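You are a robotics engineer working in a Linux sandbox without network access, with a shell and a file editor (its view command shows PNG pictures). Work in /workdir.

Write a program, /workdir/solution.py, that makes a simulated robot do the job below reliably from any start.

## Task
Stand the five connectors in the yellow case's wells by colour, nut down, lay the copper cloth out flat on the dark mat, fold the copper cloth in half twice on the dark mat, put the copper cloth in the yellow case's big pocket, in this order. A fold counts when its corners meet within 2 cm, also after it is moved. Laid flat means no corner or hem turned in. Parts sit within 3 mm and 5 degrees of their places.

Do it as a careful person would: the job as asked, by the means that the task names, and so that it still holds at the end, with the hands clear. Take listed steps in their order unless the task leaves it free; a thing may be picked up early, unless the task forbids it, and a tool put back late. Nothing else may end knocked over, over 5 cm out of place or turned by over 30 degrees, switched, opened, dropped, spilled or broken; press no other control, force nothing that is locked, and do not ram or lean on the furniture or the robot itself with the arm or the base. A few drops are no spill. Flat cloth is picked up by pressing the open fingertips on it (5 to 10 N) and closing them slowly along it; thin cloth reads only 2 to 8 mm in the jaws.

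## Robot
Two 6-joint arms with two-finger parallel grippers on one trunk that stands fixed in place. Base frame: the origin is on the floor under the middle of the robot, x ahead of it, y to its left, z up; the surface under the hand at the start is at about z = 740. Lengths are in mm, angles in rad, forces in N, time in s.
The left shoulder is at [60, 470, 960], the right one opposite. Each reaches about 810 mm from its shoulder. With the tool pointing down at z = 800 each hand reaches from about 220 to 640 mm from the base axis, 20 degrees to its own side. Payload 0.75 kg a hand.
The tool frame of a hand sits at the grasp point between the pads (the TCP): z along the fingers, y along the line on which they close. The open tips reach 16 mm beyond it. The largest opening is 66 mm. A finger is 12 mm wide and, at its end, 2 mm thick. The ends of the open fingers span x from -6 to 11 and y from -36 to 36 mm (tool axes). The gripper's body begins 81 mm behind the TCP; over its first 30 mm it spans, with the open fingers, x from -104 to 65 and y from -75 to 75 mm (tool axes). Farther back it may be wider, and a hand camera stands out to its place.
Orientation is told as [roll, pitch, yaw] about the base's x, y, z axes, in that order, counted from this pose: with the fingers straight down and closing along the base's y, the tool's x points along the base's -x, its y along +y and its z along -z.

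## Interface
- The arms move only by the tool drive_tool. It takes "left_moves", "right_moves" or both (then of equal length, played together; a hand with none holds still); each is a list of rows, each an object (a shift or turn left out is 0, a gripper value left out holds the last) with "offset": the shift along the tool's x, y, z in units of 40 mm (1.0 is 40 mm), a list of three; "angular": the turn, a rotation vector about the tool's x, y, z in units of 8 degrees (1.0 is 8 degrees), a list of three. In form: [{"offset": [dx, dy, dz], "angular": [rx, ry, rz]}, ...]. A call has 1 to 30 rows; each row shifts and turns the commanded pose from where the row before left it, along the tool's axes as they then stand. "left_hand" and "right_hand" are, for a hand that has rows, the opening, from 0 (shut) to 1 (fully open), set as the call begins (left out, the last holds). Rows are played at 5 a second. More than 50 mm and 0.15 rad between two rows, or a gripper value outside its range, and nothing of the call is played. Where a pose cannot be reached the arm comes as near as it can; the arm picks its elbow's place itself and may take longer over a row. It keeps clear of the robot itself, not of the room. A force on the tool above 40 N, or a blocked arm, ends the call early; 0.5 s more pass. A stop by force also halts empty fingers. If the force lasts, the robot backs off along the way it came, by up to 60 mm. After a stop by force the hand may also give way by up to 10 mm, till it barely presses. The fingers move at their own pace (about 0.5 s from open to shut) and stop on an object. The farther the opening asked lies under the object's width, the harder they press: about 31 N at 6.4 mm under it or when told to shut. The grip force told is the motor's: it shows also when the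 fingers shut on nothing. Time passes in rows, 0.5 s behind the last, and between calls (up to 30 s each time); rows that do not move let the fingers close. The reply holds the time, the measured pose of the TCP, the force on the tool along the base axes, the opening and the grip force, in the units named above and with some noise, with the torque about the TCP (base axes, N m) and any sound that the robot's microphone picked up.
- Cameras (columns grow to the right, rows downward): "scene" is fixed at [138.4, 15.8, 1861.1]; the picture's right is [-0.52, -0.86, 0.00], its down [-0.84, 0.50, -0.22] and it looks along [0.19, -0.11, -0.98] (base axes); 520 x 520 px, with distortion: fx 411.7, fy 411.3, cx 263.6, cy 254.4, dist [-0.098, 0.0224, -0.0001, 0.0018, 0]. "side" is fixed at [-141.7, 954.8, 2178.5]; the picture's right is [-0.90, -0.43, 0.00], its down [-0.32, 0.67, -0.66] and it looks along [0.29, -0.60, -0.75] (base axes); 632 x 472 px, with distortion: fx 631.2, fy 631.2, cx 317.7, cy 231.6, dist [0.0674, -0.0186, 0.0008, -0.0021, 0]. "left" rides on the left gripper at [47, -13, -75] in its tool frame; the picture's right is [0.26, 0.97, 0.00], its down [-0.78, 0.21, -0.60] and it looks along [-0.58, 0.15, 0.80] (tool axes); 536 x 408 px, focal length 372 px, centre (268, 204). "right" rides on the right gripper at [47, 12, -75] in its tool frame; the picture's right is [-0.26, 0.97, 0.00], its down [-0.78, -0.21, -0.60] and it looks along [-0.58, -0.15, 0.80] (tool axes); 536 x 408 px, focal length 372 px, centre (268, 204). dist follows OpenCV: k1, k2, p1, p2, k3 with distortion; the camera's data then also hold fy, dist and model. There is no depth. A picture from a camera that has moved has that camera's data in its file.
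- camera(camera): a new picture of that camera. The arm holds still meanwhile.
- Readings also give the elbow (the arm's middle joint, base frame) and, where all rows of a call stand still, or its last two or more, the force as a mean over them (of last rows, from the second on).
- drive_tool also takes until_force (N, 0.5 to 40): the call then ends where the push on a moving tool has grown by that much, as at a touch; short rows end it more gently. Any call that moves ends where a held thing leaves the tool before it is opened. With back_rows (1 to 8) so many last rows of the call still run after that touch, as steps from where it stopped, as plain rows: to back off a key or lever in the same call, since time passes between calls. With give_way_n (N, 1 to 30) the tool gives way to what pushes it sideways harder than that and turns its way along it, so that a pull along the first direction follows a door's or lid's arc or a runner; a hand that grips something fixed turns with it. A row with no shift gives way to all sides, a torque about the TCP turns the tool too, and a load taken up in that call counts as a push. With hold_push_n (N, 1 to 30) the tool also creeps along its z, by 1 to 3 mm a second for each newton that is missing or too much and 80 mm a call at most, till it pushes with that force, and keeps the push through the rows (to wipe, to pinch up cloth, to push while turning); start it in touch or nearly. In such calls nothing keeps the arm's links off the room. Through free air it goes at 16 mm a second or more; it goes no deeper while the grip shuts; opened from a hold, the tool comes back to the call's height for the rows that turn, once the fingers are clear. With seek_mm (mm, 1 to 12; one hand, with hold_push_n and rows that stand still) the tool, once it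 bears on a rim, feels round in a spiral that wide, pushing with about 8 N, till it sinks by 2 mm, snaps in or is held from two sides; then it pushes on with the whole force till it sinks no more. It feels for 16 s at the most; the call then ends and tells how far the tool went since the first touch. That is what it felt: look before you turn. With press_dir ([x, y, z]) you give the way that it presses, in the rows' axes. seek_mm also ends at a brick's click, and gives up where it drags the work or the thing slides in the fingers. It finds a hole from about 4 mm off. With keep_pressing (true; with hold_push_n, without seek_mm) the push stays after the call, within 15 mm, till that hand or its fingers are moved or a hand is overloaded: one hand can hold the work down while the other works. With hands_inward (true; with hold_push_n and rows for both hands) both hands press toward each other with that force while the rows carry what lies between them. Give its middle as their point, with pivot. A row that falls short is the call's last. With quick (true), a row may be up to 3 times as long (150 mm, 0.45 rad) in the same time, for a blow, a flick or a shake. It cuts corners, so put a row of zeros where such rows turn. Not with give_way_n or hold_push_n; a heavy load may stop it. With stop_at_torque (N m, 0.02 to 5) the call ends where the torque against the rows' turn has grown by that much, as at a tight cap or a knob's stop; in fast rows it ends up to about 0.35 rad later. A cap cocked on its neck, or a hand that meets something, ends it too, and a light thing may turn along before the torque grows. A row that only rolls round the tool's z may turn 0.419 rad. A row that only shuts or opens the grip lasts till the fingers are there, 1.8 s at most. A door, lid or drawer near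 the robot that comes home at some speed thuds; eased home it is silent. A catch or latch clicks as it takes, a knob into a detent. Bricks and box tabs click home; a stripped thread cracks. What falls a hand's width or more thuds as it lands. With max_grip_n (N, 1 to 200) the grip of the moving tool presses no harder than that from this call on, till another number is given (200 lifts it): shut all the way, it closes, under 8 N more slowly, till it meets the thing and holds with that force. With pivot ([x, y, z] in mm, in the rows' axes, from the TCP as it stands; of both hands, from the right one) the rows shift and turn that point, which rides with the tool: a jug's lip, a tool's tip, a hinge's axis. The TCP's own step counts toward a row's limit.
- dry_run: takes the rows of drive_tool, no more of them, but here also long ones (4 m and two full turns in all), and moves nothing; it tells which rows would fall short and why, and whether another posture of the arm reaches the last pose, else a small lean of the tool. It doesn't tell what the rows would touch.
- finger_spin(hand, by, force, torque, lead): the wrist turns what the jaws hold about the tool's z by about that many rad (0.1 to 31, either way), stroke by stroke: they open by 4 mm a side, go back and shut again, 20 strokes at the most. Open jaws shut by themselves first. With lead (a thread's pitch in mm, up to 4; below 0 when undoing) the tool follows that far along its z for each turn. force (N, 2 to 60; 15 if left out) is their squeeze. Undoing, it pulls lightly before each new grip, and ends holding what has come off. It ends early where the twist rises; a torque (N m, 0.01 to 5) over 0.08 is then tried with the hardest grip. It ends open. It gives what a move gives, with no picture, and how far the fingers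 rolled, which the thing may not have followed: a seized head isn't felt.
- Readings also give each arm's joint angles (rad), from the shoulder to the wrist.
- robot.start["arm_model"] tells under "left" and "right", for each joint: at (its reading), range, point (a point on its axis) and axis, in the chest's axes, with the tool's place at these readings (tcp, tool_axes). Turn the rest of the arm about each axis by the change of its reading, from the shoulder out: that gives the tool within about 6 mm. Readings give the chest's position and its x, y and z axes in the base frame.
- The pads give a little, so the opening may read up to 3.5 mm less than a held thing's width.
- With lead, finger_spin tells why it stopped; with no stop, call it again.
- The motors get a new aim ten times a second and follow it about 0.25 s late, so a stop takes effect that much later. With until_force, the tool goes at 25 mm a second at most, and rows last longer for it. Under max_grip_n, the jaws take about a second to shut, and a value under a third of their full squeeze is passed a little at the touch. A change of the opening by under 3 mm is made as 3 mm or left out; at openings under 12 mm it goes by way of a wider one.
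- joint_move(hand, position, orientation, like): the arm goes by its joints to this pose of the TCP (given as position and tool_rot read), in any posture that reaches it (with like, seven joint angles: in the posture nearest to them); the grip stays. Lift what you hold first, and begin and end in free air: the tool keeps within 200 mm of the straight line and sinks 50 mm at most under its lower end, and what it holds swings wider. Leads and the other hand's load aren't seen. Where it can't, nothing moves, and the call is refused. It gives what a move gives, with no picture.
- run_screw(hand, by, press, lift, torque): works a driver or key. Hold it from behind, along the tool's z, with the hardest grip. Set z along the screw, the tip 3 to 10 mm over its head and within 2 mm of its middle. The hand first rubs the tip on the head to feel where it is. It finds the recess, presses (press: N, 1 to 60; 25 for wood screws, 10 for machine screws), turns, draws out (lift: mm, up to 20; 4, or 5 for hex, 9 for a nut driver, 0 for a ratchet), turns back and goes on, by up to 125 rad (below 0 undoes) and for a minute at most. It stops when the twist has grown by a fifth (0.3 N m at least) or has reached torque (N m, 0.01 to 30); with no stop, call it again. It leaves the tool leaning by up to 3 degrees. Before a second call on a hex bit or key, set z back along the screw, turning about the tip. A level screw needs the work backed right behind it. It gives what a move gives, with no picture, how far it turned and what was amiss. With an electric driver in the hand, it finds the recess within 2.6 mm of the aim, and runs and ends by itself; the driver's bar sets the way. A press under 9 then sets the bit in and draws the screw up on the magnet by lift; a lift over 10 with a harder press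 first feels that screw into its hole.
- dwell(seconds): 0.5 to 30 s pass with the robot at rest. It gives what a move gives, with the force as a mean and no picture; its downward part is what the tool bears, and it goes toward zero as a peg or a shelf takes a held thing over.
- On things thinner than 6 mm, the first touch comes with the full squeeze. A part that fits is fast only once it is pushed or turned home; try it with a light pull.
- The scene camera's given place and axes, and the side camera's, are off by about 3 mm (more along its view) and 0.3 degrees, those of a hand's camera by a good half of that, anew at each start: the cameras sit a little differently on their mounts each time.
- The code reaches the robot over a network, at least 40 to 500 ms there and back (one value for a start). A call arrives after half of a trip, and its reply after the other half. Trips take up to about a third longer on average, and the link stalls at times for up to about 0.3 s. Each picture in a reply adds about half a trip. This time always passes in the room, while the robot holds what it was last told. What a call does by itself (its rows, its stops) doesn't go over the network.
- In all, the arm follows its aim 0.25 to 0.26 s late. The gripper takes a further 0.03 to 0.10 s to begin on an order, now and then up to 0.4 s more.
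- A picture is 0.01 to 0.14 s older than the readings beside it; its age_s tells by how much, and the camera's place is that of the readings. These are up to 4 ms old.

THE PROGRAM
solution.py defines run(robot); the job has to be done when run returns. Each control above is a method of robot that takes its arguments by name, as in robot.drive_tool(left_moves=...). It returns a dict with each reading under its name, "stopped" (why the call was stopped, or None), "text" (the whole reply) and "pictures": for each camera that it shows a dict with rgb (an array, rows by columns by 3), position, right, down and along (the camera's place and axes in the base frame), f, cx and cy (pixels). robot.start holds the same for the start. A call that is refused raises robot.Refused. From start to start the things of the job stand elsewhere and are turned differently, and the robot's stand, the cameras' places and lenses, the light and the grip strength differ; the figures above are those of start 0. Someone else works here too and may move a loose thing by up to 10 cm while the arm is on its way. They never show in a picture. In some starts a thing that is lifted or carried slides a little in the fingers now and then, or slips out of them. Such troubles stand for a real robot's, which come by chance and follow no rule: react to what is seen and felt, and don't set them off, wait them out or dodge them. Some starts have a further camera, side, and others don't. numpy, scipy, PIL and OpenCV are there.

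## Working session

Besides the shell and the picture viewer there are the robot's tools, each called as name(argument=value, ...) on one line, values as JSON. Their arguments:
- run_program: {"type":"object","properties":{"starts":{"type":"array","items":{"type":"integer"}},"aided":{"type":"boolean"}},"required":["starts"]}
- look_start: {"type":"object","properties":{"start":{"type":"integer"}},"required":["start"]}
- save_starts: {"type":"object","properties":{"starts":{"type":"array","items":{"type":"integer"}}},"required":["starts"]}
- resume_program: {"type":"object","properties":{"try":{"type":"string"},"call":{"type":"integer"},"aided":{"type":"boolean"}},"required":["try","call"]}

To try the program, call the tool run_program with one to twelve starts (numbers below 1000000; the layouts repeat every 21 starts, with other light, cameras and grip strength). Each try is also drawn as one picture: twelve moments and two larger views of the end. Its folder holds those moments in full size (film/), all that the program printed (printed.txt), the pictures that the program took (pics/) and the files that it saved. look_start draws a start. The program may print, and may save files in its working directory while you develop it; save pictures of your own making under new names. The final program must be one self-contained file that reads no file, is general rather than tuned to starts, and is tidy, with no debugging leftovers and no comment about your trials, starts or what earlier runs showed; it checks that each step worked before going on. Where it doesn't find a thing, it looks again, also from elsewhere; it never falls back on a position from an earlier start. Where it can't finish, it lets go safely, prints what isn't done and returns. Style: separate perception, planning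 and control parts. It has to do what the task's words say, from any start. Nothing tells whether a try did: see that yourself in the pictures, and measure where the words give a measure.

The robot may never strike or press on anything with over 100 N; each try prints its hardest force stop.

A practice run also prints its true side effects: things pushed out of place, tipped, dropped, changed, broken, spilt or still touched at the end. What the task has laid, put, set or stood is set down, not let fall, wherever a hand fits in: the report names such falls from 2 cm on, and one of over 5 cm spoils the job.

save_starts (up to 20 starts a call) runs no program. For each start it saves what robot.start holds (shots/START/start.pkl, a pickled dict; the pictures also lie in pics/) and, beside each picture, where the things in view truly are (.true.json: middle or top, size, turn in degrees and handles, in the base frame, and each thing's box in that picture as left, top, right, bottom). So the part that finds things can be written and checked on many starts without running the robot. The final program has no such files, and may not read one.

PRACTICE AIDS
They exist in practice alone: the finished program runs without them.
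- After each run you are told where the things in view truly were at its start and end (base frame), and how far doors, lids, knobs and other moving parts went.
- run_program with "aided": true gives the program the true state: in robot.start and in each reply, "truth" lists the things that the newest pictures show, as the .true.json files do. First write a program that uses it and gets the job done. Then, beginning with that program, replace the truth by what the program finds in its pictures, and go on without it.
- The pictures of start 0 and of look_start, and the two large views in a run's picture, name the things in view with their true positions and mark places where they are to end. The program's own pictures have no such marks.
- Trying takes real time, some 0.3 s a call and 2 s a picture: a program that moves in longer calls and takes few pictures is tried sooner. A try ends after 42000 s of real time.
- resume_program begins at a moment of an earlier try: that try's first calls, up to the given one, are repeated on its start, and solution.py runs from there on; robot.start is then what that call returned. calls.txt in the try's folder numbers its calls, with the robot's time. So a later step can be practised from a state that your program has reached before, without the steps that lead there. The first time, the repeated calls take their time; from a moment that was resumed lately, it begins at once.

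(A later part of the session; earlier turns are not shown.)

```bash
cd /workdir/src; cat 80_cloth*.py
```

```text
# ======================================================================================
# Control: the cloth
# ======================================================================================

SIDE = {"left": 1, "right": -1}
OTHER_HAND = {"left": "right", "right": "left"}
SLOW_GRIP, FIRM_GRIP = 7.8, 25.0
SLOW_JAW_STEP = 1.65
SAME_FACE, OTHER_FACE = 1, -1


class Pinch:
    """A way to pinch up an edge: the inner finger stands on cloth of that bulk, the outer one sweeps the mat.

    depth is how far the middle between the open fingers lies inside the edge.
    """

    def __init__(self, gap, depth, push, bulk=0.0, most_tilt=0.0):
        self.gap, self.depth, self.push, self.bulk, self.most_tilt = gap, depth, push, bulk, most_tilt

    def tilt(self, gap):
        """The tilt that keeps the outer finger down at that opening."""
        return min(np.arcsin(min(1.0, self.bulk / max(gap, 1.0))), self.most_tilt) + 1.5 * DEG

    def sweep(self, gap, outer, count):
        """Rows that keep the inner fingertip still while the fingers close. outer: the sign of the way outward."""
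        def about_inner(opening):
            return frame(np.eye(3), (0, -outer * opening / 2, TIP))

        frames = [np.eye(4)]
        for k in range(1, count + 1):
            opening = max(0.0, gap - 2 * SLOW_JAW_STEP * k)
            roll = twist(np.r_[outer * (self.tilt(opening) - self.tilt(gap)), 0, 0, 0, 0, 0])
            frames.append(about_inner(gap + 6) @ roll @ np.linalg.inv(about_inner(opening)))
        return steps_through(frames)


class Underhand(Pinch):
    """A pinch in which the outer finger lies still under the cloth and the inner one comes down on it."""

    def sweep(self, gap, outer, count):
        return super().sweep(gap, -outer, count)


# Pinches that are tried one after another till one holds.
ONE_LAYER = [Pinch(38, 12, 5), Pinch(46, 16, 5), Pinch(56, 21, 6)]
FOUR_LAYERS = [Pinch(42, 4, 6, 6.5, 0.33), Pinch(60, 18, 7, 6.5, 0.33)]
# Ridge pinches: opening, push.
RIDGES = [(42, 7), (46, 8.5)]
CREASE_RIDGES = [(44, 8.5), (46, 10)]


def in_reach(poses):
    if any(p is None for p in poses.values()):
        raise Setback("the cloth is out of reach")
    return poses


class Hold:
    """How a hand holds a tip: its yaw and lean at the pinch, the way to its outer finger, where on
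    the flat cloth the fingertips are, counted from the tip, and which face is to come up."""

    SLIP = 3.5

    def __init__(self, p, gap, tip):
        self.yaw, self.lean, self.face = p[3], p[4:], SAME_FACE
        self.outer = left_of(way(p[3])) * np.sign(left_of(way(p[3])) @ tip.outward)
        self.skew = wrap(heading(self.outer) - heading(tip.outward))
        offset = moved(frame_of(p), TIP * UP)[:2] - (gap / 2 - self.SLIP) * self.outer - tip.xy
        self.depth, self.aside = -offset @ tip.outward, offset @ left_of(tip.outward)

    def place(self, tip):
        """Where the fingertips are when the held tip lies there."""
        return tip.xy - self.depth * tip.outward + self.face * self.aside * left_of(tip.outward)

    def turn(self, outward):
        """The turn of the hand after which the held tip lies that way."""
        return wrap(heading(self.face * turned(outward, self.face * self.skew)) - heading(self.outer))


class Handling:
    """Takes, carries and lays the cloth."""

    # The fingers let go low and tilted outward: a tip that was bent upright would stay raised.
    LAY_TILT, LAY_HEIGHT = 0.6, 17.0
    CREEP = 1.0

    def __init__(self, job):
        self.job, self.rig, self.arms, self.held = job, job.rig, job.rig.arms, job.held

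    def shape(self):
        return self.job.first_seen(Shape.seen_in, "cloth", [hand for hand in HANDS if hand not in self.held])

    def floor(self, hand, xy=None):
        """The height at which this hand meets what lies under the cloth."""
        z = MAT_Z if xy is None else support_z(xy, self.job.mat, self.job.case)
        return z + self.job.touch[HANDS.index(hand)]

    def holds(self, hand):
        return 0.9 < self.rig.gap(hand) < 20

    def tips(self, hand):
        return moved(self.rig.tool(hand), TIP * UP)

    def move(self, stations, **options):
        """Leads the hands through stations (hand: pose)."""
        stopped = self.rig.glide({hand: [station[hand] for station in stations] for hand in stations[0]}, **options)
        if stopped and stopped != OUT_OF_REACH:
            raise Setback(stopped)

    def carry(self, stations, **options):
        self.move(stations, **options)
        if not all(self.holds(hand) for hand in stations[0]):
            raise Setback("the cloth has left the fingers")

    def hover(self, poses):
        """Brings the open hands to these poses from above, with an idle hand out of the way."""
        self.job.park(*(hand for hand in HANDS if hand not in poses and hand not in self.held))
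        over = {hand: self.arms[hand].reaching(p[:2], 870, p[3], p[4:]) for hand, p in poses.items()}
        near = all(norm(self.rig.pose(hand)[:2] - p[:2]) < 75 for hand, p in poses.items())
        self.move([over] * (not near) + [poses], pace=25 if near else 45, gaps=dict.fromkeys(poses, FULL_GAP), rest=1)

    def look_along(self, sights, run):
        """Close-ups of places (hand: tip) along their outward ways, if the hands turn so, from run mm short of them."""
        poses = {}
        for hand, sight in sights.items():
            bearing = self.arms[hand].bearing(sight.xy)
            yaw = bearing + np.clip(wrap(heading(sight.outward) - bearing), -2.1, 2.1)
            over_case = (np.abs(unplaced(self.job.case, sight.xy)) < CASE_HALF).all()
            poses[hand] = self.arms[hand].reaching(sight.xy - run * way(yaw), 853 if over_case else 815, yaw)
        self.move([poses], pace=45, rest=1, gaps=dict.fromkeys(poses, FULL_GAP))
        return {hand: self.rig.look(hand) for hand in sights}

    def pinch_poses(self, spots, pinch):
        return in_reach({hand: pinch_pose(self.arms[hand], tip.flat(), self.floor(hand, tip.xy) + pinch.bulk / 2,
                                          pinch.depth, pinch.tilt(pinch.gap)) for hand, tip in spots.items()})

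    def locate(self, spots, poses):
        """Looks at each tip from two places over its pinch."""
        views = {hand: [] for hand in spots}
        for inward in (50, 0):
            shifts = {hand: inward * tip.outward + 14 * way(poses[hand][3]) for hand, tip in spots.items()}
            self.hover({hand: backed(poses[hand], 50) - np.r_[shift, 0, 0, 0, 0] for hand, shift in shifts.items()})
            for hand in spots:
                views[hand].append(self.rig.look(hand))
        found = {hand: tip_in_space(*views[hand], tip, self.floor(hand, tip.xy), 32) for hand, tip in spots.items()}
        if None in found.values():
            raise Setback("a corner is not where it was")
        return found

    def take(self, spots, pinches=ONE_LAYER, aimed=True):
        """Pinches a tip with each hand; if aimed, where the hand's camera shows it."""
        spots, waiting = dict(spots), list(spots)
        for pinch in pinches:
            if aimed:
                seeking = {hand: spots[hand] for hand in waiting}
                spots.update(self.locate(seeking, self.pinch_poses(seeking, pinch)))
            poses = self.pinch_poses({hand: spots[hand] for hand in waiting}, pinch)
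            self.hover({hand: backed(p, 42) for hand, p in poses.items()})
            self.rig.descend(poses, [30, 20], backed)
            for hand in waiting if aimed else []:
                seen = tip_near(self.rig.look(hand), spots[hand], self.floor(hand, spots[hand].xy), 10) or spots[hand]
                poses[hand][:2] += seen.xy - spots[hand].xy
                spots[hand] = seen
            self.touch_down(poses, pinch.gap, pinch.push)
            self.held.update({hand: Hold(self.rig.pose(hand), pinch.gap, spots[hand].flat()) for hand in waiting})
            self.shut(waiting, pinch.push, pinch)
            waiting = self.empty_handed(waiting)
            if not waiting:
                return spots
        raise Setback("the fingers get no hold on the cloth")

    def ridge_poses(self, spots, lean=0.0):
        return in_reach({hand: ridge_pose(self.arms[hand], spot, self.floor(hand, spot.xy), lean)
                         for hand, spot in spots.items()})

    def take_ridges(self, spots, lean=0.0, ridges=RIDGES):
        """Pinches a ridge of the upper layer with each hand, with as much cloth from either side."""
        waiting = list(spots)
        for gap, push in ridges:
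            poses = self.ridge_poses({hand: spots[hand] for hand in waiting}, lean)
            self.rig.descend(poses, [30, 20], backed)
            self.touch_down(poses, gap, push)
            self.held.update({hand: Hold(self.rig.pose(hand), gap, spots[hand]) for hand in waiting})
            self.shut(waiting, push)
            waiting = self.empty_handed(waiting)
            if not waiting:
                return
        raise Setback("the fingers get no hold on the cloth")

    def empty_handed(self, hands):
        """Opens and lifts those of the hands that have shut on nothing. Gives them."""
        empty = [hand for hand in hands if not self.holds(hand)]
        if empty:
            self.rig.still(empty, 1, gaps=dict.fromkeys(empty, 20))
            self.move([self.lift_off(empty, 40)])
        return empty

    def touch_down(self, poses, gap, push):
        """Presses the open fingertips down at these poses. Under the load they creep away from the shoulder."""
        rig = self.rig
        poses = {hand: p - np.r_[self.CREEP * way(self.arms[hand].bearing(p)), 0, 0, 0, 0] for hand, p in poses.items()}
        for height in (12, 10, 9):
            rig.descend(poses, [height], gaps=dict.fromkeys(poses, gap))
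            if all(norm(rig.pose(hand)[:2] - p[:2]) < 2.5 for hand, p in poses.items()):
                break
        rig.descend(poses, [3, -2])
        for _ in range(3):
            rig.still(poses, 4, hold_push_n=push)
            heights = {hand: rig.pose(hand)[2] - p[2] for hand, p in poses.items()}
            if max(heights.values()) < 6:
                break
        for hand, height in heights.items():
            self.job.touch[HANDS.index(hand)] += 0.3 * np.clip(height, -3, 3)

    def shut(self, hands, push, pinch=None):
        """Closes slowly; with the hands at rest, or moving as a pinch at an edge calls for."""
        count = int(max(self.rig.gap(hand) for hand in hands) / 2 / SLOW_JAW_STEP) + 4
        rows = dict.fromkeys(hands, [np.zeros(6)] * count)
        for hand in hands if pinch else []:
            outer = np.sign(self.rig.tool(hand)[:2, 1] @ self.held[hand].outer)
            rows[hand] = pinch.sweep(self.rig.gap(hand), outer, count)
        shut = dict.fromkeys(hands, 0)
        self.rig.drive(rows, gaps=shut, hold_push_n=push, max_grip_n=SLOW_GRIP)
        self.rig.still(hands, 2, gaps=shut, hold_push_n=push, max_grip_n=FIRM_GRIP)

    def station(self, places, height, turns, leans=None):
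        """Poses with the fingertips that high over the mat, each hand turned from its yaw at the pinch."""
        poses = {}
        for hand, xy in places.items():
            arm = self.arms[hand]
            yaw = np.clip(self.held[hand].yaw + turns[hand], arm.bearing(xy) - 2.3, arm.bearing(xy) + 2.3)
            poses[hand] = arm.reaching(xy, self.floor(hand) + height, yaw, leans[hand] if leans else (0.0, 0.0))
        return poses

    def over(self, targets, height, tilt=0.0, shift=(0.0, 0.0)):
        """Poses that have the held tips over their targets."""
        return self.station({hand: self.held[hand].place(tip) + shift for hand, tip in targets.items()}, height,
                            {hand: self.held[hand].turn(tip.outward) for hand, tip in targets.items()},
                            {hand: -tilt * tip.outward for hand, tip in targets.items()})

    def lift_off(self, hands, height=30):
        return {hand: raised(self.rig.pose(hand), height) for hand in hands}

    def release(self, poses, gap=22):
        """Comes down to the poses, opens and draws the fingers back, so that nothing is taken along."""
        self.rig.descend(poses, [12, 5, 0])
        self.rig.still(poses, 1, gaps=dict.fromkeys(poses, gap))
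        away = {hand: withdrawn(p, 40) for hand, p in poses.items()}
        self.move([away, {hand: raised(p, 30) for hand, p in away.items()}], pace=12)
        for hand in poses:
            del self.held[hand]

    def let_go(self):
        """Lowers whatever the hands still hold to the mat, and opens them."""
        holding = [hand for hand in self.held if self.holds(hand)]
        places = {hand: self.tips(hand)[:2] for hand in holding}
        if any(self.tips(hand)[2] > MAT_Z + 40 for hand in holding):
            middle = np.mean(list(places.values()), 0)
            shift = np.clip((420, self.job.mat[1] / 2) - middle, -400, 400)
            turns = dict.fromkeys(holding, 0.0)
            places = {hand: xy + shift for hand, xy in places.items()}
            height = max(self.tips(hand)[2] for hand in holding) - MAT_Z
            self.rig.glide({hand: [self.station({hand: xy}, z, turns)[hand] for z in (max(height, 130), 30)]
                            for hand, xy in places.items()}, pace=20)
        self.rig.still(HANDS, 2, gaps=dict.fromkeys(HANDS, 40))
        self.held.clear()


class Spreading(Handling):
    """Lays the cloth out flat."""

    EDGE_HEIGHT = 40.0
    # The hands draw the cloth this far toward the robot as they lay it.
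    DRAWN_ALONG = 8.0
    # A roll is this long only if its tail is a corner.
    FULL_ROLL = 365.0

    def fetch(self, shape):
        """Takes the cloth by its upper layer, wherever it is, and lays it down anew on the left of the mat."""
        spot = shape.core()
        on_mat = support_z(spot, self.job.mat, self.job.case) <= MAT_Z
        hand = "left" if on_mat and norm(spot - self.arms["left"].shoulder[:2]) < 710 else "right"
        spots = {hand: Tip(spot, spot - self.arms[hand].shoulder[:2])}
        self.hover({hand: backed(self.ridge_poses(spots)[hand], 60)})
        self.take_ridges(spots)
        if hand == "left":
            self.draw_out(spot, self.roll_line())
            self.put_down("left")
        else:
            heap = np.array([380.0, 30.0])
            self.carry([self.lift_off([hand]), self.station({hand: spot}, 340, {hand: 0.0}),
                        self.station({hand: heap + (0, 60)}, 340, {hand: 0.0})], pace=25)
            self.release(self.station({hand: heap}, 45, {hand: 0.0}), 40)

    def roll_line(self):
        return max(340, self.job.mat[0] - 108)

    def put_down(self, hand):
        self.release({hand: raised(self.rig.pose(hand), MAT_Z + self.LAY_HEIGHT - self.tips(hand)[2])})

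    def open_out(self, shape):
        """From a heap by way of a roll and a triangle, which show the corners one after the other."""
        tip, x = best_tip(self.arms["left"], shape), self.roll_line()
< truncated lines 307-356 >
...["left"]}, self.LAY_HEIGHT, self.LAY_TILT))
        return ends["right"]

    def lay_again(self, shape):
        corners = shape.corners()
        self.lay_by(best_edge(self.arms, zip(corners, corners[1:] + corners[:1]), shape), shape)

    def lay_by_near_edge(self, shape):
        self.lay_by(share_out(self.arms, sorted(shape.corners(), key=lambda tip: tip.xy[0])[:2])[1], shape)

    def turn_over(self, shape):
        """Lays the cloth by its far corners, which brings up what was turned under."""
        self.lay_by(share_out(self.arms, sorted(shape.corners(), key=lambda tip: tip.xy[0])[2:])[1], shape)

    def lay_by(self, corners, shape):
        self.lay_by_edge(OTHER_FACE if turns_over(self.take(corners), shape) else SAME_FACE)

    def lay_by_edge(self, face):
        """Hangs the cloth from two neighbouring corners and lays it toward the robot, its far hem dragging."""
        for hold in self.held.values():
            hold.face = face
        middle = cloth_place(self.job.mat) + (self.DRAWN_ALONG, 0)
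        diagonals = {hand: np.array([-1, SIDE[hand]]) for hand in HANDS}
        targets = {hand: Tip(middle + diagonal * CLOTH_SIDE / 2, diagonal) for hand, diagonal in diagonals.items()}

        def over(run, height, tilt=0.0):
            """Tips that are turned over are bent down, and upright fingers bend them back."""
            return self.over(targets, height, tilt if face == SAME_FACE else 0.2 * tilt, (run, 0))

        start, first = self.lift_off(HANDS), over(200, 300)
        half_way = {hand: (start[hand] + first[hand]) / 2 for hand in HANDS}
        self.carry([start, half_way, first, over(300, 345)], pace=25, rest=2)
        self.carry([over(run, height) for run, height in ((240, 270), (150, 215), (40, 215), (10, 345))], pace=28)
        farthest = min(362, self.job.mat[0] + MAT_HALF - targets["left"].xy[0] - 18)
        self.carry([over(farthest, 340)], pace=25, rest=4)
        height = self.EDGE_HEIGHT
        steps = (farthest - 35, 285), (235, 262), (130, 190), (45, 55 + height, 0.2), (14, 17 + height, 0.45)
        self.carry([over(*step) for step in steps], pace=20)
        self.release(over(0, height, self.LAY_TILT))

    def look_at_corners(self, shape):
        """Finds the open cloth's corners, anticlockwise from the near right; their flaw is how blunt they look.

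        Seen from over the cloth, a corner that is only raised looks whole.
        """
        self.corners = near_right, far_right, far_left, near_left = frame_tips(shape.frame())
        for tips in ({"left": far_left, "right": far_right}, {"left": near_left, "right": near_right}):
            for hand, view in self.look_along(tips, 75).items():
                tips[hand].flaw = bluntness(view, tips[hand], MAT_Z + 2)
        self.job.report("corners cut off by " + ", ".join(f"{tip.flaw:.1f}" for tip in self.corners) + " mm")
        return self.corners

    def smooth(self, shape):
        """One hand holds the cloth down, while the other one flattens what is turned in or up on its side."""
        for hand, other in OTHER_HAND.items():
            dents = [dent for dent in turned_in(self.corners, NEAT_CORNERS)
                     if SIDE[hand] * (dent.xy[1] - shape.middle[1]) > 0]
            if dents:
                self.pin_down(other, shape.middle + (0, 100 * SIDE[other]))
            for dent in dents:
                self.brush(hand, dent)

    def pin_down(self, hand, xy):
        """Presses the cloth to the mat there with one hand, while the other one makes room."""
        other = OTHER_HAND[hand]
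        pin = self.arms[hand].reaching(xy, self.floor(hand), self.arms[hand].bearing(xy))
        aside = (xy[0] - 60, xy[1] + 260 * SIDE[other])
        waiting = self.arms[other].reaching(aside, self.floor(other) + 70, self.arms[other].bearing(aside))
        lifted = {hand: self.lift_off([hand], 45 * (self.tips(hand)[2] < 850))[hand] for hand in HANDS}
        self.move([lifted, {hand: raised(pin, 50), other: waiting}], pace=40, gaps={hand: 8, other: 0})
        self.rig.descend({hand: pin}, [25, 10, 0])
        self.rig.still([hand], 4, hold_push_n=8, keep_pressing=True)

    def brush(self, hand, dent):
        """Passes outward just above the cloth, which turns a flap back, and presses the flap down."""
        arm = self.arms[hand]
        yaw = arm.bearing(dent.xy) + wrap(heading(dent.outward) - arm.bearing(dent.xy), np.pi / 2)

        def over(run, height):
            return {hand: arm.reaching(dent.xy + run * dent.outward, self.floor(hand) + height, yaw)}

        runs = np.linspace(-dent.flaw - 24, dent.flaw - 3, 4)
        self.move([over(runs[0] - 14, 45)], pace=35)
        self.rig.descend(over(runs[0] - 7, 0), [25, 12])
        for run in runs:
            self.rig.settle(over(run, 4))
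        self.rig.settle(over(runs[-1], -1))
        self.rig.still([hand], 4, hold_push_n=3)
        self.move([self.lift_off([hand], 45)], pace=25)


class Folding(Handling):
    """Folds the flat cloth twice and puts it into the pocket.

    For a fold the hands lift the cloth by the line of the crease, so that its halves hang
    side by side, and lay them down together.
    """

    # The ways down: how far the hands are short of their landing, their height, the share of their tilt.
    # The doubled cloth hangs splayed, and its leading half must be dragged back before it bears.
    FIRST_DRAPE = [(202, 164, 0.0), (182, 140, 0.0), (130, 112, 0.0), (65, 70, 0.3), (15, 30, 0.8), (0, 12, 1.0)]
    SECOND_DRAPE = [(250, 170, 0.0), (205, 152, 0.0), (160, 134, 0.0), (110, 102, 0.0), (60, 66, 0.3), (15, 30, 0.8),
                    (0, 12, 1.0)]
    # On a bared hem the fingers stand with their outer edges; later they lean on to make room for the far hand.
    ON_EDGE = 0.42
    LEANING_BACK = np.array([0.74, 0.0])
    PEEL = 23.0
    FOLD_TILT, FOLD_RUN = 0.62, 6.5

    def find_hems(self, hems, lean=0.0, pinch=None):
        """The hems as the hands' cameras show them from over their pinches."""
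        poses = self.pinch_poses(hems, pinch) if pinch else self.ridge_poses(hems, lean)
        self.hover({hand: backed(p, 42) for hand, p in poses.items()})
        found = {hand: hem_near(self.rig.look(hand), hem, self.floor(hand)) for hand, hem in hems.items()}
        if None in found.values():
            raise Setback("a hem is not where it was")
        return found

    def peel(self, hem):
        """Slides the upper layer back from the open hem, for a pinch takes one layer only."""
        start, finish = (self.ridge_poses({"left": hem.inside(depth)}, self.ON_EDGE) for depth in (9, 9 + self.PEEL))
        self.rig.descend(start, [30, 20], backed)
        self.touch_down(start, 42, 5)
        self.rig.slide("left", start["left"], finish["left"], 5)
        self.move([self.lift_off(["left"], 30)], pace=30)

    def take_lower_layer(self, hem):
        """The left hand takes the lower layer at the open hem, on which the upper one then rides, and leans back."""
        def station(xy, height):
            return self.station({"left": xy}, height, {"left": 0.0}, {"left": self.held["left"].lean})

        self.peel(self.find_hems({"left": hem}, self.ON_EDGE)["left"])
        for _ in range(3):
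            hem = self.find_hems({"left": hem}, self.ON_EDGE)["left"]
            self.take_ridges({"left": hem.inside(5.5)}, self.ON_EDGE)
            xy = self.tips("left")[:2]
            self.held["left"].lean = self.LEANING_BACK
            self.carry([station(xy, 24)], pace=12)
            self.rig.settle(station(xy, 27))
            if not lies_at(self.rig.look("left"), hem, self.floor("left")):
                return
            self.release(station(xy - 12 * hem.outward, 8), 42)
        raise Setback("the fingers get no hold on the lower layer")

    def drape(self, ends, trailing, steps, tilts, aside=0.0):
        """Lifts the cloth and lays it so that it trails behind the hands, which come in from aside."""
        turns = dict.fromkeys(ends, 0.0)

        def station(places, height, share):
            leans = {hand: self.held[hand].lean + share * np.array(tilts[hand]) for hand in ends}
            return self.station(places, height, turns, leans)

        def over(run, height, share):
            shift = run * trailing + aside * np.clip((run - 130) / 100, 0, 1) * left_of(trailing)
            return station({hand: xy + shift for hand, xy in ends.items()}, height, share)

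        hanging, *sinking, landed = (over(*step) for step in steps)
        lifted = station({hand: self.tips(hand)[:2] for hand in ends}, 178, 0.0)
        self.carry([self.lift_off(ends, 25), lifted, hanging], pace=16, rest=3)
        self.carry(sinking, pace=16)
        self.release(landed)

    def halve(self, shape):
        """The first fold: its crease comes to lie across the mat, away from the robot."""
        right, _, left, _ = side_middles(shape.frame())
        hems = self.find_hems({"left": left, "right": right})
        self.take_ridges({hand: hem.inside(10) for hand, hem in hems.items()})
        half = norm(self.tips("left") - self.tips("right")) / 2 + 1
        ends = {hand: strip_place(self.job.mat) + (0, SIDE[hand] * half) for hand in HANDS}
        self.drape(ends, way(np.pi), self.FIRST_DRAPE, dict.fromkeys(HANDS, (-0.3, 0)))

    def quarter(self, shape):
        """The second fold: its crease comes to lie toward the case."""
        _, far, _, near = side_middles(shape.frame())
        self.take_lower_layer(near)
        far = self.find_hems({"right": far})["right"]
        self.take_ridges({"right": far.inside(13)}, ridges=CREASE_RIDGES)
        span = norm(self.tips("left") - self.tips("right")) + 1
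        end = packet_place(self.job.case)
        for hold in self.held.values():
            hold.lean = hold.lean + (0, 0.3)
        ends, tilts = {"left": end, "right": end + (span, 0)}, {"left": (-0.3, 0), "right": (0, 0)}
        self.drape(ends, way(np.pi / 2), self.SECOND_DRAPE, tilts, end[0] - 320)

    def take_fold(self, fold, run, tilt):
        """Slides the outer finger under the fold and brings the inner one down on it, which pleats no layer."""
        pinch = Underhand(36, 0, 3)

        def under(depth):
            z = self.floor("right", fold.xy) + pinch.gap / 2 * np.sin(tilt)
            middle = depth + pinch.gap / 2 * np.cos(tilt)
            return in_reach({"right": pinch_pose(self.arms["right"], fold, z, middle, tilt)})

        start, finish = under(-11), under(run)
        self.rig.descend(start, [32, 20], gaps={"right": pinch.gap})
        self.touch_down(start, pinch.gap, pinch.push)
        self.rig.slide("right", start["right"], finish["right"], pinch.push)
        self.held["right"] = Hold(self.rig.pose("right"), pinch.gap, fold)
        self.shut(["right"], pinch.push, pinch)
        return not self.empty_handed(["right"])

    def take_packet(self, shape, forward):
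        """Takes the packet by the middle of its last fold, where no layer can be missed.

        Gives a function for the poses in which that fold faces forward.
        """
        def station(xy, height, tilt=0.45):
            return self.station({"right": xy}, height, {"right": self.held["right"].turn(forward)},
                                {"right": -tilt * forward})

        fold = side_middles(shape.frame())[0]
        for run in (self.FOLD_RUN, self.FOLD_RUN + 10):
            fold = self.find_hems({"right": fold}, pinch=FOUR_LAYERS[0])["right"]
            if self.take_fold(fold, run, self.FOLD_TILT):
                return station
        self.take(self.find_hems({"right": fold}, pinch=FOUR_LAYERS[0]), FOUR_LAYERS, aimed=False)
        return station

    def look_at_stack(self, shape):
        """Gives how far apart the packet's free corners lie."""
        corner = frame_tips(shape.frame())[3]
        z = support_z(shape.middle, self.job.mat, self.job.case)
        hand = "left" if z == MAT_Z else "right"
        view = self.look_along({hand: Tip(corner.xy, -corner.outward)}, 45)[hand]
        self.stack = Stack(view, corner, z)
        self.job.report(f"corners {self.stack.spread:.1f} mm apart, the top one off by {-self.stack.offset.round()}")
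        return self.stack.spread

    def look_at_strip(self, shape):
        """Gives how far apart the corners lie after the first fold."""
        near_right, _, _, near_left = frame_tips(shape.frame())
        corners = {"left": near_left, "right": near_right}
        views = self.look_along({hand: Tip(tip.xy, -tip.outward) for hand, tip in corners.items()}, 45)
        left, right = (Stack(views[hand], corners[hand], MAT_Z).spread for hand in HANDS)
        self.job.report(f"corners {left:.1f} and {right:.1f} mm apart")
        return max(left, right)

    def draw_top(self, shape):
        """Draws the packet's top corner, and the upper half with it, over the corners that show under it."""
        arm, stack = self.arms["left"], self.stack
        xy = stack.top - 32 * frame_tips(shape.frame())[3].outward
        start = arm.reaching(xy, self.floor("left") + 6, arm.bearing(xy))
        self.hover({"left": raised(start, 45)})
        self.rig.descend({"left": start}, [30, 20], gaps={"left": 8})
        self.touch_down({"left": start}, 8, 3)
        start[:2] = self.rig.pose("left")[:2]
        self.rig.slide("left", start, start + np.r_[top_shift(stack), 0, 0, 0, 0], 3)
        self.move([self.lift_off(["left"], 12), self.lift_off(["left"], 45)], pace=15)

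    def square_up(self, shape):
        """Tows the packet over the mat with its fold raised, so that its layers pull straight."""
        self.job.park("left")
        entry = pocket_entry(self.job.case)
        station = self.take_packet(shape, entry.outward)
        start = self.tips("right")[:2]
        end = start + np.clip((entry.inside(88).xy - start) * (0.3, 1), -150, 40)
        path = [station(start + share * (end - start), height) for share, height in ((0.3, 68), (0.65, 72))]
        self.carry([self.lift_off(["right"], 25), *path, station(end - 14 * entry.outward, 32)], pace=12)
        self.release(station(end, 14), 30)

    def stow(self, shape):
        """Tows the packet into the pocket."""
        self.job.find_landmarks()
        entry = pocket_entry(self.job.case)
        inward = entry.outward
        station = self.take_packet(shape, inward)
        start = self.tips("right")[:2]

        def beyond_wall(run, height, tilt=0.45):
            return station(entry.xy + run * inward + 10 * np.clip(1 - run / 150, 0, 1) * left_of(inward), height, tilt)

        way_left = (entry.xy - start) @ inward
        run_up = [station(start + 0.4 * (entry.xy - start), 45)] * int(way_left > 60)
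        steps = (-20, 72), (40, 70), (100, 55)
        over_wall = [beyond_wall(run, height) for run, height in steps if run > 15 - way_left]
        self.carry([self.lift_off(["right"], 25), *run_up, *over_wall, beyond_wall(172, 28, 0.3)], pace=12)
        self.release(beyond_wall(182, 16, 0.3), 30)
```

```bash
cd /workdir/src; cat 90_packing*.py
```

```text
# ======================================================================================
# The order of the steps
# ======================================================================================

class Packing:
    """Looks at the cloth and takes the step that its state calls for, till it lies folded in the pocket."""

    MOST_STEPS = 400
    # After this many seconds, on the robot's clock or on the computer's, the cloth is packed as it has come out.
    PATIENCE = np.array([10000.0, 32000.0])
    # How much too long the sides may be: after the first fold, just after the second, and once it is squared up.
    STRIP_SLACK, ROUGH_SLACK, PACKET_SLACK = 13.0, 22.0, 9.5
    # How far apart the corners may look after the first fold, and after the second: at first and in the end.
    STRIP_SPREAD, PACKET_SPREADS = 15.0, (13.0, 16.5)
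    # Between these spreads the top corner is worth drawing over the others.
    DRAWN_FROM, DRAWN_UP_TO = 12.0, 38.0

    def __init__(self, job):
        self.job, self.spreading, self.folding = job, Spreading(job), Folding(job)
        self.history, self.faults = [], set()

    def last(self, *steps):
        return bool(self.history) and self.history[-1] in steps

    def repeats(self, step):
        """How many times running that step has just been taken."""
        return len(list(itertools.takewhile(lambda taken: taken == step, reversed(self.history))))

    def time_used(self):
        return np.max((self.job.clock(), time.monotonic() - self.job.began) / self.PATIENCE)

    def late(self):
        return self.time_used() > 1

    def accepts(self, good, fault):
        """Whether to go on from a result: if it is good, or if it is too late for another."""
        self.faults.discard(fault)
        if not good and self.late():
            self.faults.add(fault)
        return good or self.late()

    def meets(self, spread):
        """Whether the packet's corners look close enough; with a margin while there is time for another try."""
        return spread < np.interp(self.time_used(), (0.4, 0.9), self.PACKET_SPREADS)

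    def in_pocket(self, shape):
        return self.last(self.folding.stow) and beyond_pocket(shape, self.job.case) < 6

    def packed(self, shape):
        return self.in_pocket(shape) and self.accepts(self.meets(self.folding.look_at_stack(shape)),
                                                      "the corners of the second fold do not meet")

    def step_for_packet(self, shape):
        folding, half = self.folding, CLOTH_SIDE / 2
        if self.last(folding.quarter):
            return folding.square_up if measures(shape, half, half, self.ROUGH_SLACK) or self.late() else None
        if self.last(folding.stow):
            return None if self.in_pocket(shape) else folding.stow
        spread = folding.look_at_stack(shape)
        if self.last(folding.square_up) and self.DRAWN_FROM < spread < self.DRAWN_UP_TO:
            if norm(top_shift(folding.stack)) > 5:
                return folding.draw_top
        good = self.meets(spread) and measures(shape, half, half, self.PACKET_SLACK)
        return folding.stow if self.accepts(good, "the corners of the second fold do not meet") else None

    def step_for_strip(self, shape):
        good = self.folding.look_at_strip(shape) < self.STRIP_SPREAD
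        return self.folding.quarter if self.accepts(good, "the corners of the first fold do not meet") else None

    def step_for_square(self, shape):
        spreading = self.spreading
        corners = spreading.look_at_corners(shape)
        if turned_in(corners, NEAT_CORNERS) and not self.last(spreading.smooth):
            return spreading.smooth
        bent = turned_in(corners, FLAT_CORNERS)
        if self.accepts(not bent, "a corner of the cloth was turned in"):
            return self.folding.halve
        face_up = spreading.turn_over in self.history[-2:] and all(dent.outward[0] < 0 for dent in bent)
        return spreading.lay_by_near_edge if face_up else spreading.turn_over

    def step_onward(self, shape):
        """The step that goes on from cloth of that shape; None if it has to be spread anew."""
        folding, half = self.folding, CLOTH_SIDE / 2
        if self.last(folding.quarter, folding.square_up, folding.draw_top, folding.stow):
            if measures(shape, half, half, 40):
                return self.step_for_packet(shape)
        if self.last(folding.halve, folding.quarter) and measures(shape, half, CLOTH_SIDE, self.STRIP_SLACK):
            return self.step_for_strip(shape)
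        if is_square(shape) and lies_ready(shape, self.job.mat):
            return self.step_for_square(shape)
        return None

    def step_anew(self, shape):
        """The step that spreads cloth of that shape anew."""
        spreading, folding = self.spreading, self.folding
        if shape.share > 0.68:
            return spreading.lay_again if self.repeats(spreading.lay_again) < 5 else spreading.fetch
        folded = self.last(folding.halve, folding.quarter, folding.square_up, folding.draw_top, folding.stow)
        stuck = folded or self.repeats(spreading.open_out) > 1 or not best_tip(self.job.rig.arms["left"], shape)
        return spreading.fetch if stuck else spreading.open_out

    def run(self):
        """Gives what is amiss with the cloth in the end."""
        for _ in range(self.MOST_STEPS):
            shape = self.spreading.shape()
            try:
                if self.packed(shape):
                    return sorted(self.faults)
                step = self.step_onward(shape)
                if step is None or self.repeats(step) > 2:
                    if self.late():
                        break
                    step = self.step_anew(shape)
                self.job.report(f"{step.__name__}: the cloth covers {shape.share:.0%} of its size")
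                self.history.append(step)
                step(shape)
            except Setback as trouble:
                self.job.report(trouble)
                self.spreading.let_go()
        return ["the cloth does not lie folded twice in the pocket"]


def do_job(job):
    """Gives what is not done."""
    job.survey()
    undone = [f"the {name} connector is not in its well" for name in Seating(job).run()]
    job.find_landmarks()
    return undone + Packing(job).run()


def run(robot):
    job = Job(robot)
    try:
        undone = do_job(job)
    except Setback as trouble:
        undone = [f"the job was broken off: {trouble}"]
        job.rig.still(HANDS, 2, gaps=dict.fromkeys(HANDS, FULL_GAP))
    job.park(*HANDS)
    job.report("not done: " + "; ".join(undone) if undone else "done")
```

```bash
cd /workdir/src; sed -n 300,360p 80_cloth.py; cat 35_cloth.py
```

```text
    def put_down(self, hand):
        self.release({hand: raised(self.rig.pose(hand), MAT_Z + self.LAY_HEIGHT - self.tips(hand)[2])})

    def open_out(self, shape):
        """From a heap by way of a roll and a triangle, which show the corners one after the other."""
        tip, x = best_tip(self.arms["left"], shape), self.roll_line()
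        for tries_left in (2, 1, 0):
            if not self.held:
                self.take({"left": tip})
            self.draw_out(shape.middle, x)
            shape = self.shape()
            tip = shape.farthest((0.0, -1.0))
            if hangs_over(shape, self.job.mat):
                x += 45
                continue
            if norm(tip.xy - self.tips("left")[:2]) > self.FULL_ROLL or not tries_left:
                break
            self.put_down("left")
        self.take({"right": tip})
        corner = self.lay_triangle()
        neighbours = [tip for tip in self.shape().tips()
                      if -55 < norm(tip.xy - corner.xy) - CLOTH_SIDE < 35 and tip.xy[0] < corner.xy[0] - 120]
        if not neighbours:
            raise Setback("no second corner shows")
        self.take({"left": neighbours[0]})
        self.lay_by_edge(SAME_FACE)

    def draw_out(self, start, x):
        """Hangs the cloth from the left hand and draws it out to the left: a corner ends up as its tail."""
        hold, leftward = self.held["left"], way(np.pi / 2)
        yaw_as_it_lay, hold.face = hold.yaw + hold.turn(leftward), OTHER_FACE
        if abs(yaw_as_it_lay) < abs(hold.yaw + hold.turn(leftward)):
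            hold.face = SAME_FACE

        def station(xy, height, share=1.0):
            return self.station({"left": xy}, height, {"left": share * hold.turn(leftward)})

        self.carry([self.lift_off(["left"]), station(start, 250, 0.4), station((x + 20, 180), 475, 0.8),
                    station((x, -75), 470)], pace=30, rest=4)
        self.carry([station((x, y), height) for y, height in ((-55, 390), (95, 250), (300, 60), (385, 30))], pace=24)

    def lay_triangle(self):
        """Lifts the roll by both ends and lays it so that its loose corners point to the robot.

        The right hand keeps its corner. Gives where that lies.
        """
        half = norm(self.tips("left") - self.tips("right")) / 2 - 2
        middle = np.array([545, self.job.mat[1] / 2 + 50])
        ends = {hand: Tip(middle, (0, SIDE[hand])).inside(-half - self.held[hand].depth) for hand in HANDS}

        def over(shift, height, tilt=0.0):
            return self.over(ends, height, tilt, shift)

        self.carry([self.lift_off(HANDS), over((-205, 80), 170), over((-250, 0), 290)], pace=24, rest=4)
        self.carry([over((-235, 0), 215), over((-45, 0), 50, 0.3), over((0, 0), 26, 0.5)], pace=20)
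        self.release(self.over({"left": ends["left"]}, self.LAY_HEIGHT, self.LAY_TILT))
        return ends["right"]

    def lay_again(self, shape):
        corners = shape.corners()


# ======================================================================================
# Perception: the cloth
# ======================================================================================

TABLE = Plan((150, -660), (740, 640), 1.5)
SEEN_WIDER = 5.0


class Tip:
    """A pointed place on the cloth's outline.

    flaw is how far it is from a square corner, rise how high it stands over the table.
    """

    def __init__(self, xy, outward, flaw=0.0, rise=0.0):
        self.xy, self.outward, self.flaw, self.rise = np.asarray(xy, float), unit(outward), flaw, rise

    def shifted(self, by):
        return Tip(self.xy + by, self.outward, self.flaw, self.rise)

    def inside(self, depth):
        return self.shifted(-depth * self.outward)

    def flat(self):
        """The tip as it would lie if it were not raised."""
        return Tip(self.xy + min(self.rise ** 2 / 40, self.rise) * self.outward, self.outward, self.flaw)


def copper_map(view, grid, z):
    """Where on a grid of points at that height the picture shows copper cloth."""
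    pixels = view.project(at_height(grid, z))
    chroma = view.sample(view.chroma, pixels)
    redness = chroma[..., 0] - 0.45 * chroma[..., 1]
    seen = view.shows(pixels, none_of(DARK, RED, YELLOW))
    slate = ndimage.maximum_filter(view.labels == SLATE, 7)
    mask = seen & (redness > np.where(view.pick(slate, pixels, False), 0.14, 0.17))
    return cv2.morphologyEx(mask.astype(np.uint8), cv2.MORPH_OPEN, np.ones((3, 3)))


class Shape:
    """The cloth's outline from above, as points STEP mm apart, anticlockwise."""

    STEP = 2.0

    def __init__(self, contour):
        if cv2.contourArea(contour.astype(np.float32), True) < 0:
            contour = contour[::-1]
        contour = ndimage.gaussian_filter1d(contour, 1.2, axis=0, mode="wrap")
        closed = np.vstack([contour, contour[:1]])
        run = np.r_[0, np.cumsum(norm(np.diff(closed, axis=0)))]
        stations = np.arange(0, run[-1], self.STEP)
        self.points = np.stack([np.interp(stations, run, closed[:, k]) for k in (0, 1)], 1)
        moments = cv2.moments(self.points.astype(np.float32))
        self.share = moments["m00"] / CLOTH_SIDE ** 2
        self.middle = np.array([moments["m10"], moments["m01"]]) / moments["m00"]

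    @staticmethod
    def seen_in(view):
        """The largest patch of cloth on the table, or None."""
        contours, _ = cv2.findContours(copper_map(view, TABLE.xy, MAT_Z + 2), cv2.RETR_EXTERNAL, cv2.CHAIN_APPROX_NONE)
        largest = max(contours, key=cv2.contourArea, default=None)
        if largest is None or cv2.contourArea(largest) * TABLE.cell ** 2 < 0.05 * CLOTH_SIDE ** 2:
            return None
        return Shape(TABLE.to_xy(largest[:, 0]))

    def stretch(self, index, first, last):
        """The points from first to last mm along the outline from a point."""
        steps = np.arange(round(first / self.STEP), round(last / self.STEP) + 1)
        return self.points[(index + steps) % len(self.points)]

    def tip_at(self, index, leg=40):
        legs = [self.stretch(index, -leg, -8)[::-1], self.stretch(index, 8, leg)]
        ways = [unit(part[-4:].mean(0) - part[:4].mean(0)) for part in legs]
        bends = [np.abs((part - part.mean(0)) @ left_of(along)).max() for part, along in zip(legs, ways)]
        angle = wrap(heading(ways[0]) - heading(ways[1]) - np.pi) + np.pi
        normals = left_of(np.array(ways))
        point = self.points[index]
        offsets = [(part.mean(0) - point) @ normal for part, normal in zip(legs, normals)]
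        blunt = norm(np.linalg.lstsq(normals, offsets, rcond=0.1)[0])
        flaw = sum(bends) + max(0.0, blunt - 3) + 20 * abs(angle - np.pi / 2)
        outward = unit(point - self.stretch(index, -24, 24).mean(0))
        return Tip(point + 2.5 * outward, outward, flaw)

    def tips(self):
        """All pointed places, the most like a corner first."""
        before, after = (np.roll(self.points, k, 0) for k in (8, -8))
        bulge = ((self.points - before) * -left_of(unit(after - before))).sum(1)
        peaks = (bulge == ndimage.maximum_filter1d(bulge, 15, mode="wrap")) & (bulge > 4)
        return sorted((self.tip_at(index) for index in np.flatnonzero(peaks)), key=lambda tip: tip.flaw)

    def farthest(self, direction):
        return self.tip_at(int((self.points @ direction).argmax()))

    def core(self):
        """A place deep inside it, toward the near left."""
        places = Plan(self.points.min(0), self.points.max(0), 10.0).xy.reshape(-1, 2)
        return min(places, key=lambda xy: max(self.beyond(xy), -65) + 0.03 * (xy[0] - xy[1]))

    def box(self):
        """The corners of the tightest rectangle round it, anticlockwise."""
        corners = cv2.boxPoints(cv2.minAreaRect(self.points.astype(np.float32))).astype(float)
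        return corners[np.argsort(heading((corners - corners.mean(0)).T))]

    def corners(self):
        """The tips toward the rectangle's corners."""
        box = self.box()
        return [self.farthest(unit(box[k] - box[k - 1]) + unit(box[k] - box[k - 3])) for k in range(4)]

    def frame(self):
        """Where the outer lines of its four sides meet, anticlockwise from the near right."""
        box = self.box()
        normals, offsets = [], []
        for a, b in zip(np.roll(box, 1, 0), box):
            along = unit(b - a)
            run, depth = (self.points - a) @ along, (self.points - a) @ left_of(along)
            near = (depth < 45) & (np.abs(run / norm(b - a) - 0.5) < 0.38)
            run, depth, line = run[near], depth[near], np.zeros(2)
            for slack in (20, 10, 5, 3, 3) * int(near.sum() > 10):
                miss = depth - np.polyval(line, run)
                line = np.polyfit(run, depth, 1, w=1 / np.hypot(1, np.maximum(miss, -0.3 * miss) * 2 / slack))
            normals.append(left_of(along) - line[0] * along)
            offsets.append(normals[-1] @ a + line[1])
        return np.array([np.linalg.solve([normals[k], normals[k - 3]], [offsets[k], offsets[k - 3]]) for k in range(4)])

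    def beyond(self, xy):
        """How far a point lies outside the outline (below 0: inside)."""
        return -cv2.pointPolygonTest(self.points.astype(np.float32), (float(xy[0]), float(xy[1])), True)

    def dents(self, least):
        """Places where the outline falls short of its frame by more than that, the deepest first."""
        corners = self.frame()
        border = np.vstack([np.linspace(a, b, 40, endpoint=False) for a, b in zip(corners, np.roll(corners, -1, 0))])
        depths = np.array([self.beyond(xy) for xy in border])
        dents = []
        for k in np.argsort(-depths):
            if depths[k] > least and all(norm(border[k] - dent.xy) > 65 for dent in dents):
                inner = self.points[norm(self.points - border[k]) < depths[k] + 2].mean(0)
                dents.append(Tip(inner, border[k] - inner, flaw=depths[k]))
        return dents


def side_middles(corners):
    """The middles of a frame's sides with their ways outward: right, far, left, near."""
    middles = (corners + np.roll(corners, -1, 0)) / 2
    return [Tip(middles[k], middles[k] - middles[k - 2]) for k in range(4)]


def frame_tips(corners):
    """A frame's corners with their ways outward: near right, far right, far left, near left."""
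    return [Tip(corners[k], unit(corners[k] - corners[k - 1]) + unit(corners[k] - corners[k - 3])) for k in range(4)]


def side_lengths(corners):
    return norm(np.roll(corners, -1, 0) - corners)


def tip_near(view, tip, z, slack):
    """The tip as a hand's camera shows it from close by; None if it isn't within slack."""
    plan = Plan(tip.xy - 25 - slack, tip.xy + 25 + slack, 0.75)
    offsets = plan.xy[copper_map(view, plan.xy, z + tip.rise) > 0] - tip.xy
    along, across = offsets @ tip.outward, offsets @ left_of(tip.outward)
    near = (np.abs(across) < max(16, 0.7 * slack)) & (along > -10 - slack)
    if near.sum() < 40:
        return None
    reach = along[near] - 0.15 * np.abs(across[near])
    offset = offsets[near][reach > reach.max() - 0.8].mean(0)
    return tip.shifted(offset) if norm(offset) < slack else None


def tip_in_space(inner, outer, tip, z, slack):
    """The tip with its rise, from a view from over the cloth and one from over the tip."""
    first, second = (tip_near(view, Tip(tip.xy, tip.outward, tip.flaw), z, slack) for view in (inner, outer))
    if first is None or second is None:
        return second
    slopes = [(seen.xy - view.eye[:2]) / (view.eye[2] - z) for seen, view in ((first, inner), (second, outer))]
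    rise = np.clip((first.xy - second.xy) @ tip.outward / ((slopes[0] - slopes[1]) @ tip.outward), 0, 30)
    return Tip(second.xy - rise * slopes[1], tip.outward, tip.flaw, rise)


def hem_near(view, spot, z, slack=25):
    """The spot moved onto the hem as a hand's camera shows it; None if no hem is within slack."""
    runs, across = np.arange(-slack, slack, 0.5), np.arange(-22, 22.1, 2)
    grid = spot.xy + runs[None, :, None] * spot.outward + across[:, None, None] * left_of(spot.outward)
    ends = [runs[line > 0].max() for line in copper_map(view, grid, z) if line.any()]
    if len(ends) < 8 or np.median(ends) > slack - 2:
        return None
    return spot.shifted(np.median(ends) * spot.outward)


def lies_at(view, hem, z):
    """Whether cloth lies on the mat just inside that place of a hem."""
    runs, across = np.arange(4, 14, 0.5), np.arange(-12, 12.1, 1)
    grid = hem.xy - runs[None, :, None] * hem.outward + across[:, None, None] * left_of(hem.outward)
    return copper_map(view, grid, z).mean() > 0.5


def bluntness(view, corner, z):
    """By how much a corner of the flat cloth is cut off, as a hand's camera shows it."""
    plan = Plan(corner.xy - 60, corner.xy + 60, 0.75)
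    points = plan.xy[copper_map(view, plan.xy, z) > 0]
    if not len(points):
        return 60.0
    slant = 0.6
    right, ahead, left = ((points @ turned(corner.outward, angle)).max() for angle in (-slant, 0.0, slant))
    return ((right + left) / 2 / np.cos(slant) - ahead) / np.tan(slant)


def innermost_line(shade):
    """The thin dark line that crosses all rows of a grey picture nearest to its plain first columns.

    Gives its column in each row.
    """
    slopes = np.arange(-2, 3)
    curvatures = [ndimage.gaussian_filter(shade, 1.6, order=order) for order in ((2, 0), (1, 1), (0, 2))]
    gains = []
    for slope in slopes:
        a, b = unit((-slope, 1))
        ridge = a * a * curvatures[0] + 2 * a * b * curvatures[1] + b * b * curvatures[2]
        ridge = sum(np.roll(ridge, (k, k * slope), (0, 1)) for k in range(-int(7 * b), int(7 * b) + 1))
        grain = 1.48 * np.median(np.abs(ridge[:, :60])) + 1e-6
        strength = np.clip(ridge / grain - 1.7, -1, 1.2) * np.exp((200 - np.arange(shade.shape[1])) / 80)
        gains.append(strength - 0.25 * (abs(slope) != 1))
    total, steps = np.zeros(shade.shape[1]), []
    for gain in np.swapaxes(gains, 0, 1):
        options = gain + [ndimage.shift(total, slope, order=0, cval=-1e9) for slope in slopes]
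        total = options.max(0)
        steps.append(slopes[options.argmax(0)])
    columns = [int(total.argmax())]
    for step in steps[:0:-1]:
        columns.append(columns[-1] - step[columns[-1]])
    return columns[::-1]


class Stack:
    """The free corners of the folded cloth from close by: the top layer's, and those that show under it.

    spread is how far apart they lie, offset the way from the top one to the others.
    """

    def __init__(self, view, corner, z):
        across, along = np.arange(-50, 50.1, 0.5), np.arange(-115, 20, 0.5)
        grid = corner.xy + across[:, None, None] * left_of(corner.outward) + along[None, :, None] * corner.outward
        shade = view.sample(view.logs.mean(-1), view.project(at_height(grid, z + 6)))
        edge = grid[np.arange(len(grid)), innermost_line(shade)]
        reach = ndimage.gaussian_filter1d(edge @ corner.outward, 2)
        self.top = edge[reach > reach.max() - 0.7].mean(0)

        chroma = view.sample(cv2.GaussianBlur(view.chroma, (0, 0), 1), view.project(at_height(grid, z + 2)))
        alike = norm(chroma - np.median(chroma[:, :60], (0, 1))) < 0.4
        patches = ndimage.label(ndimage.binary_opening(alike, np.ones((3, 3))))[0]
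        cloth = grid[patches == np.bincount(patches[:, :60].ravel()).argmax()]
        lower = np.array([cloth[(cloth @ turned(corner.outward, angle)).argmax()] for angle in (-0.45, 0.45)])
        self.offset = lower.mean(0) - self.top
        self.spread = max(*norm(lower - self.top), norm(lower[0] - lower[1]))
```

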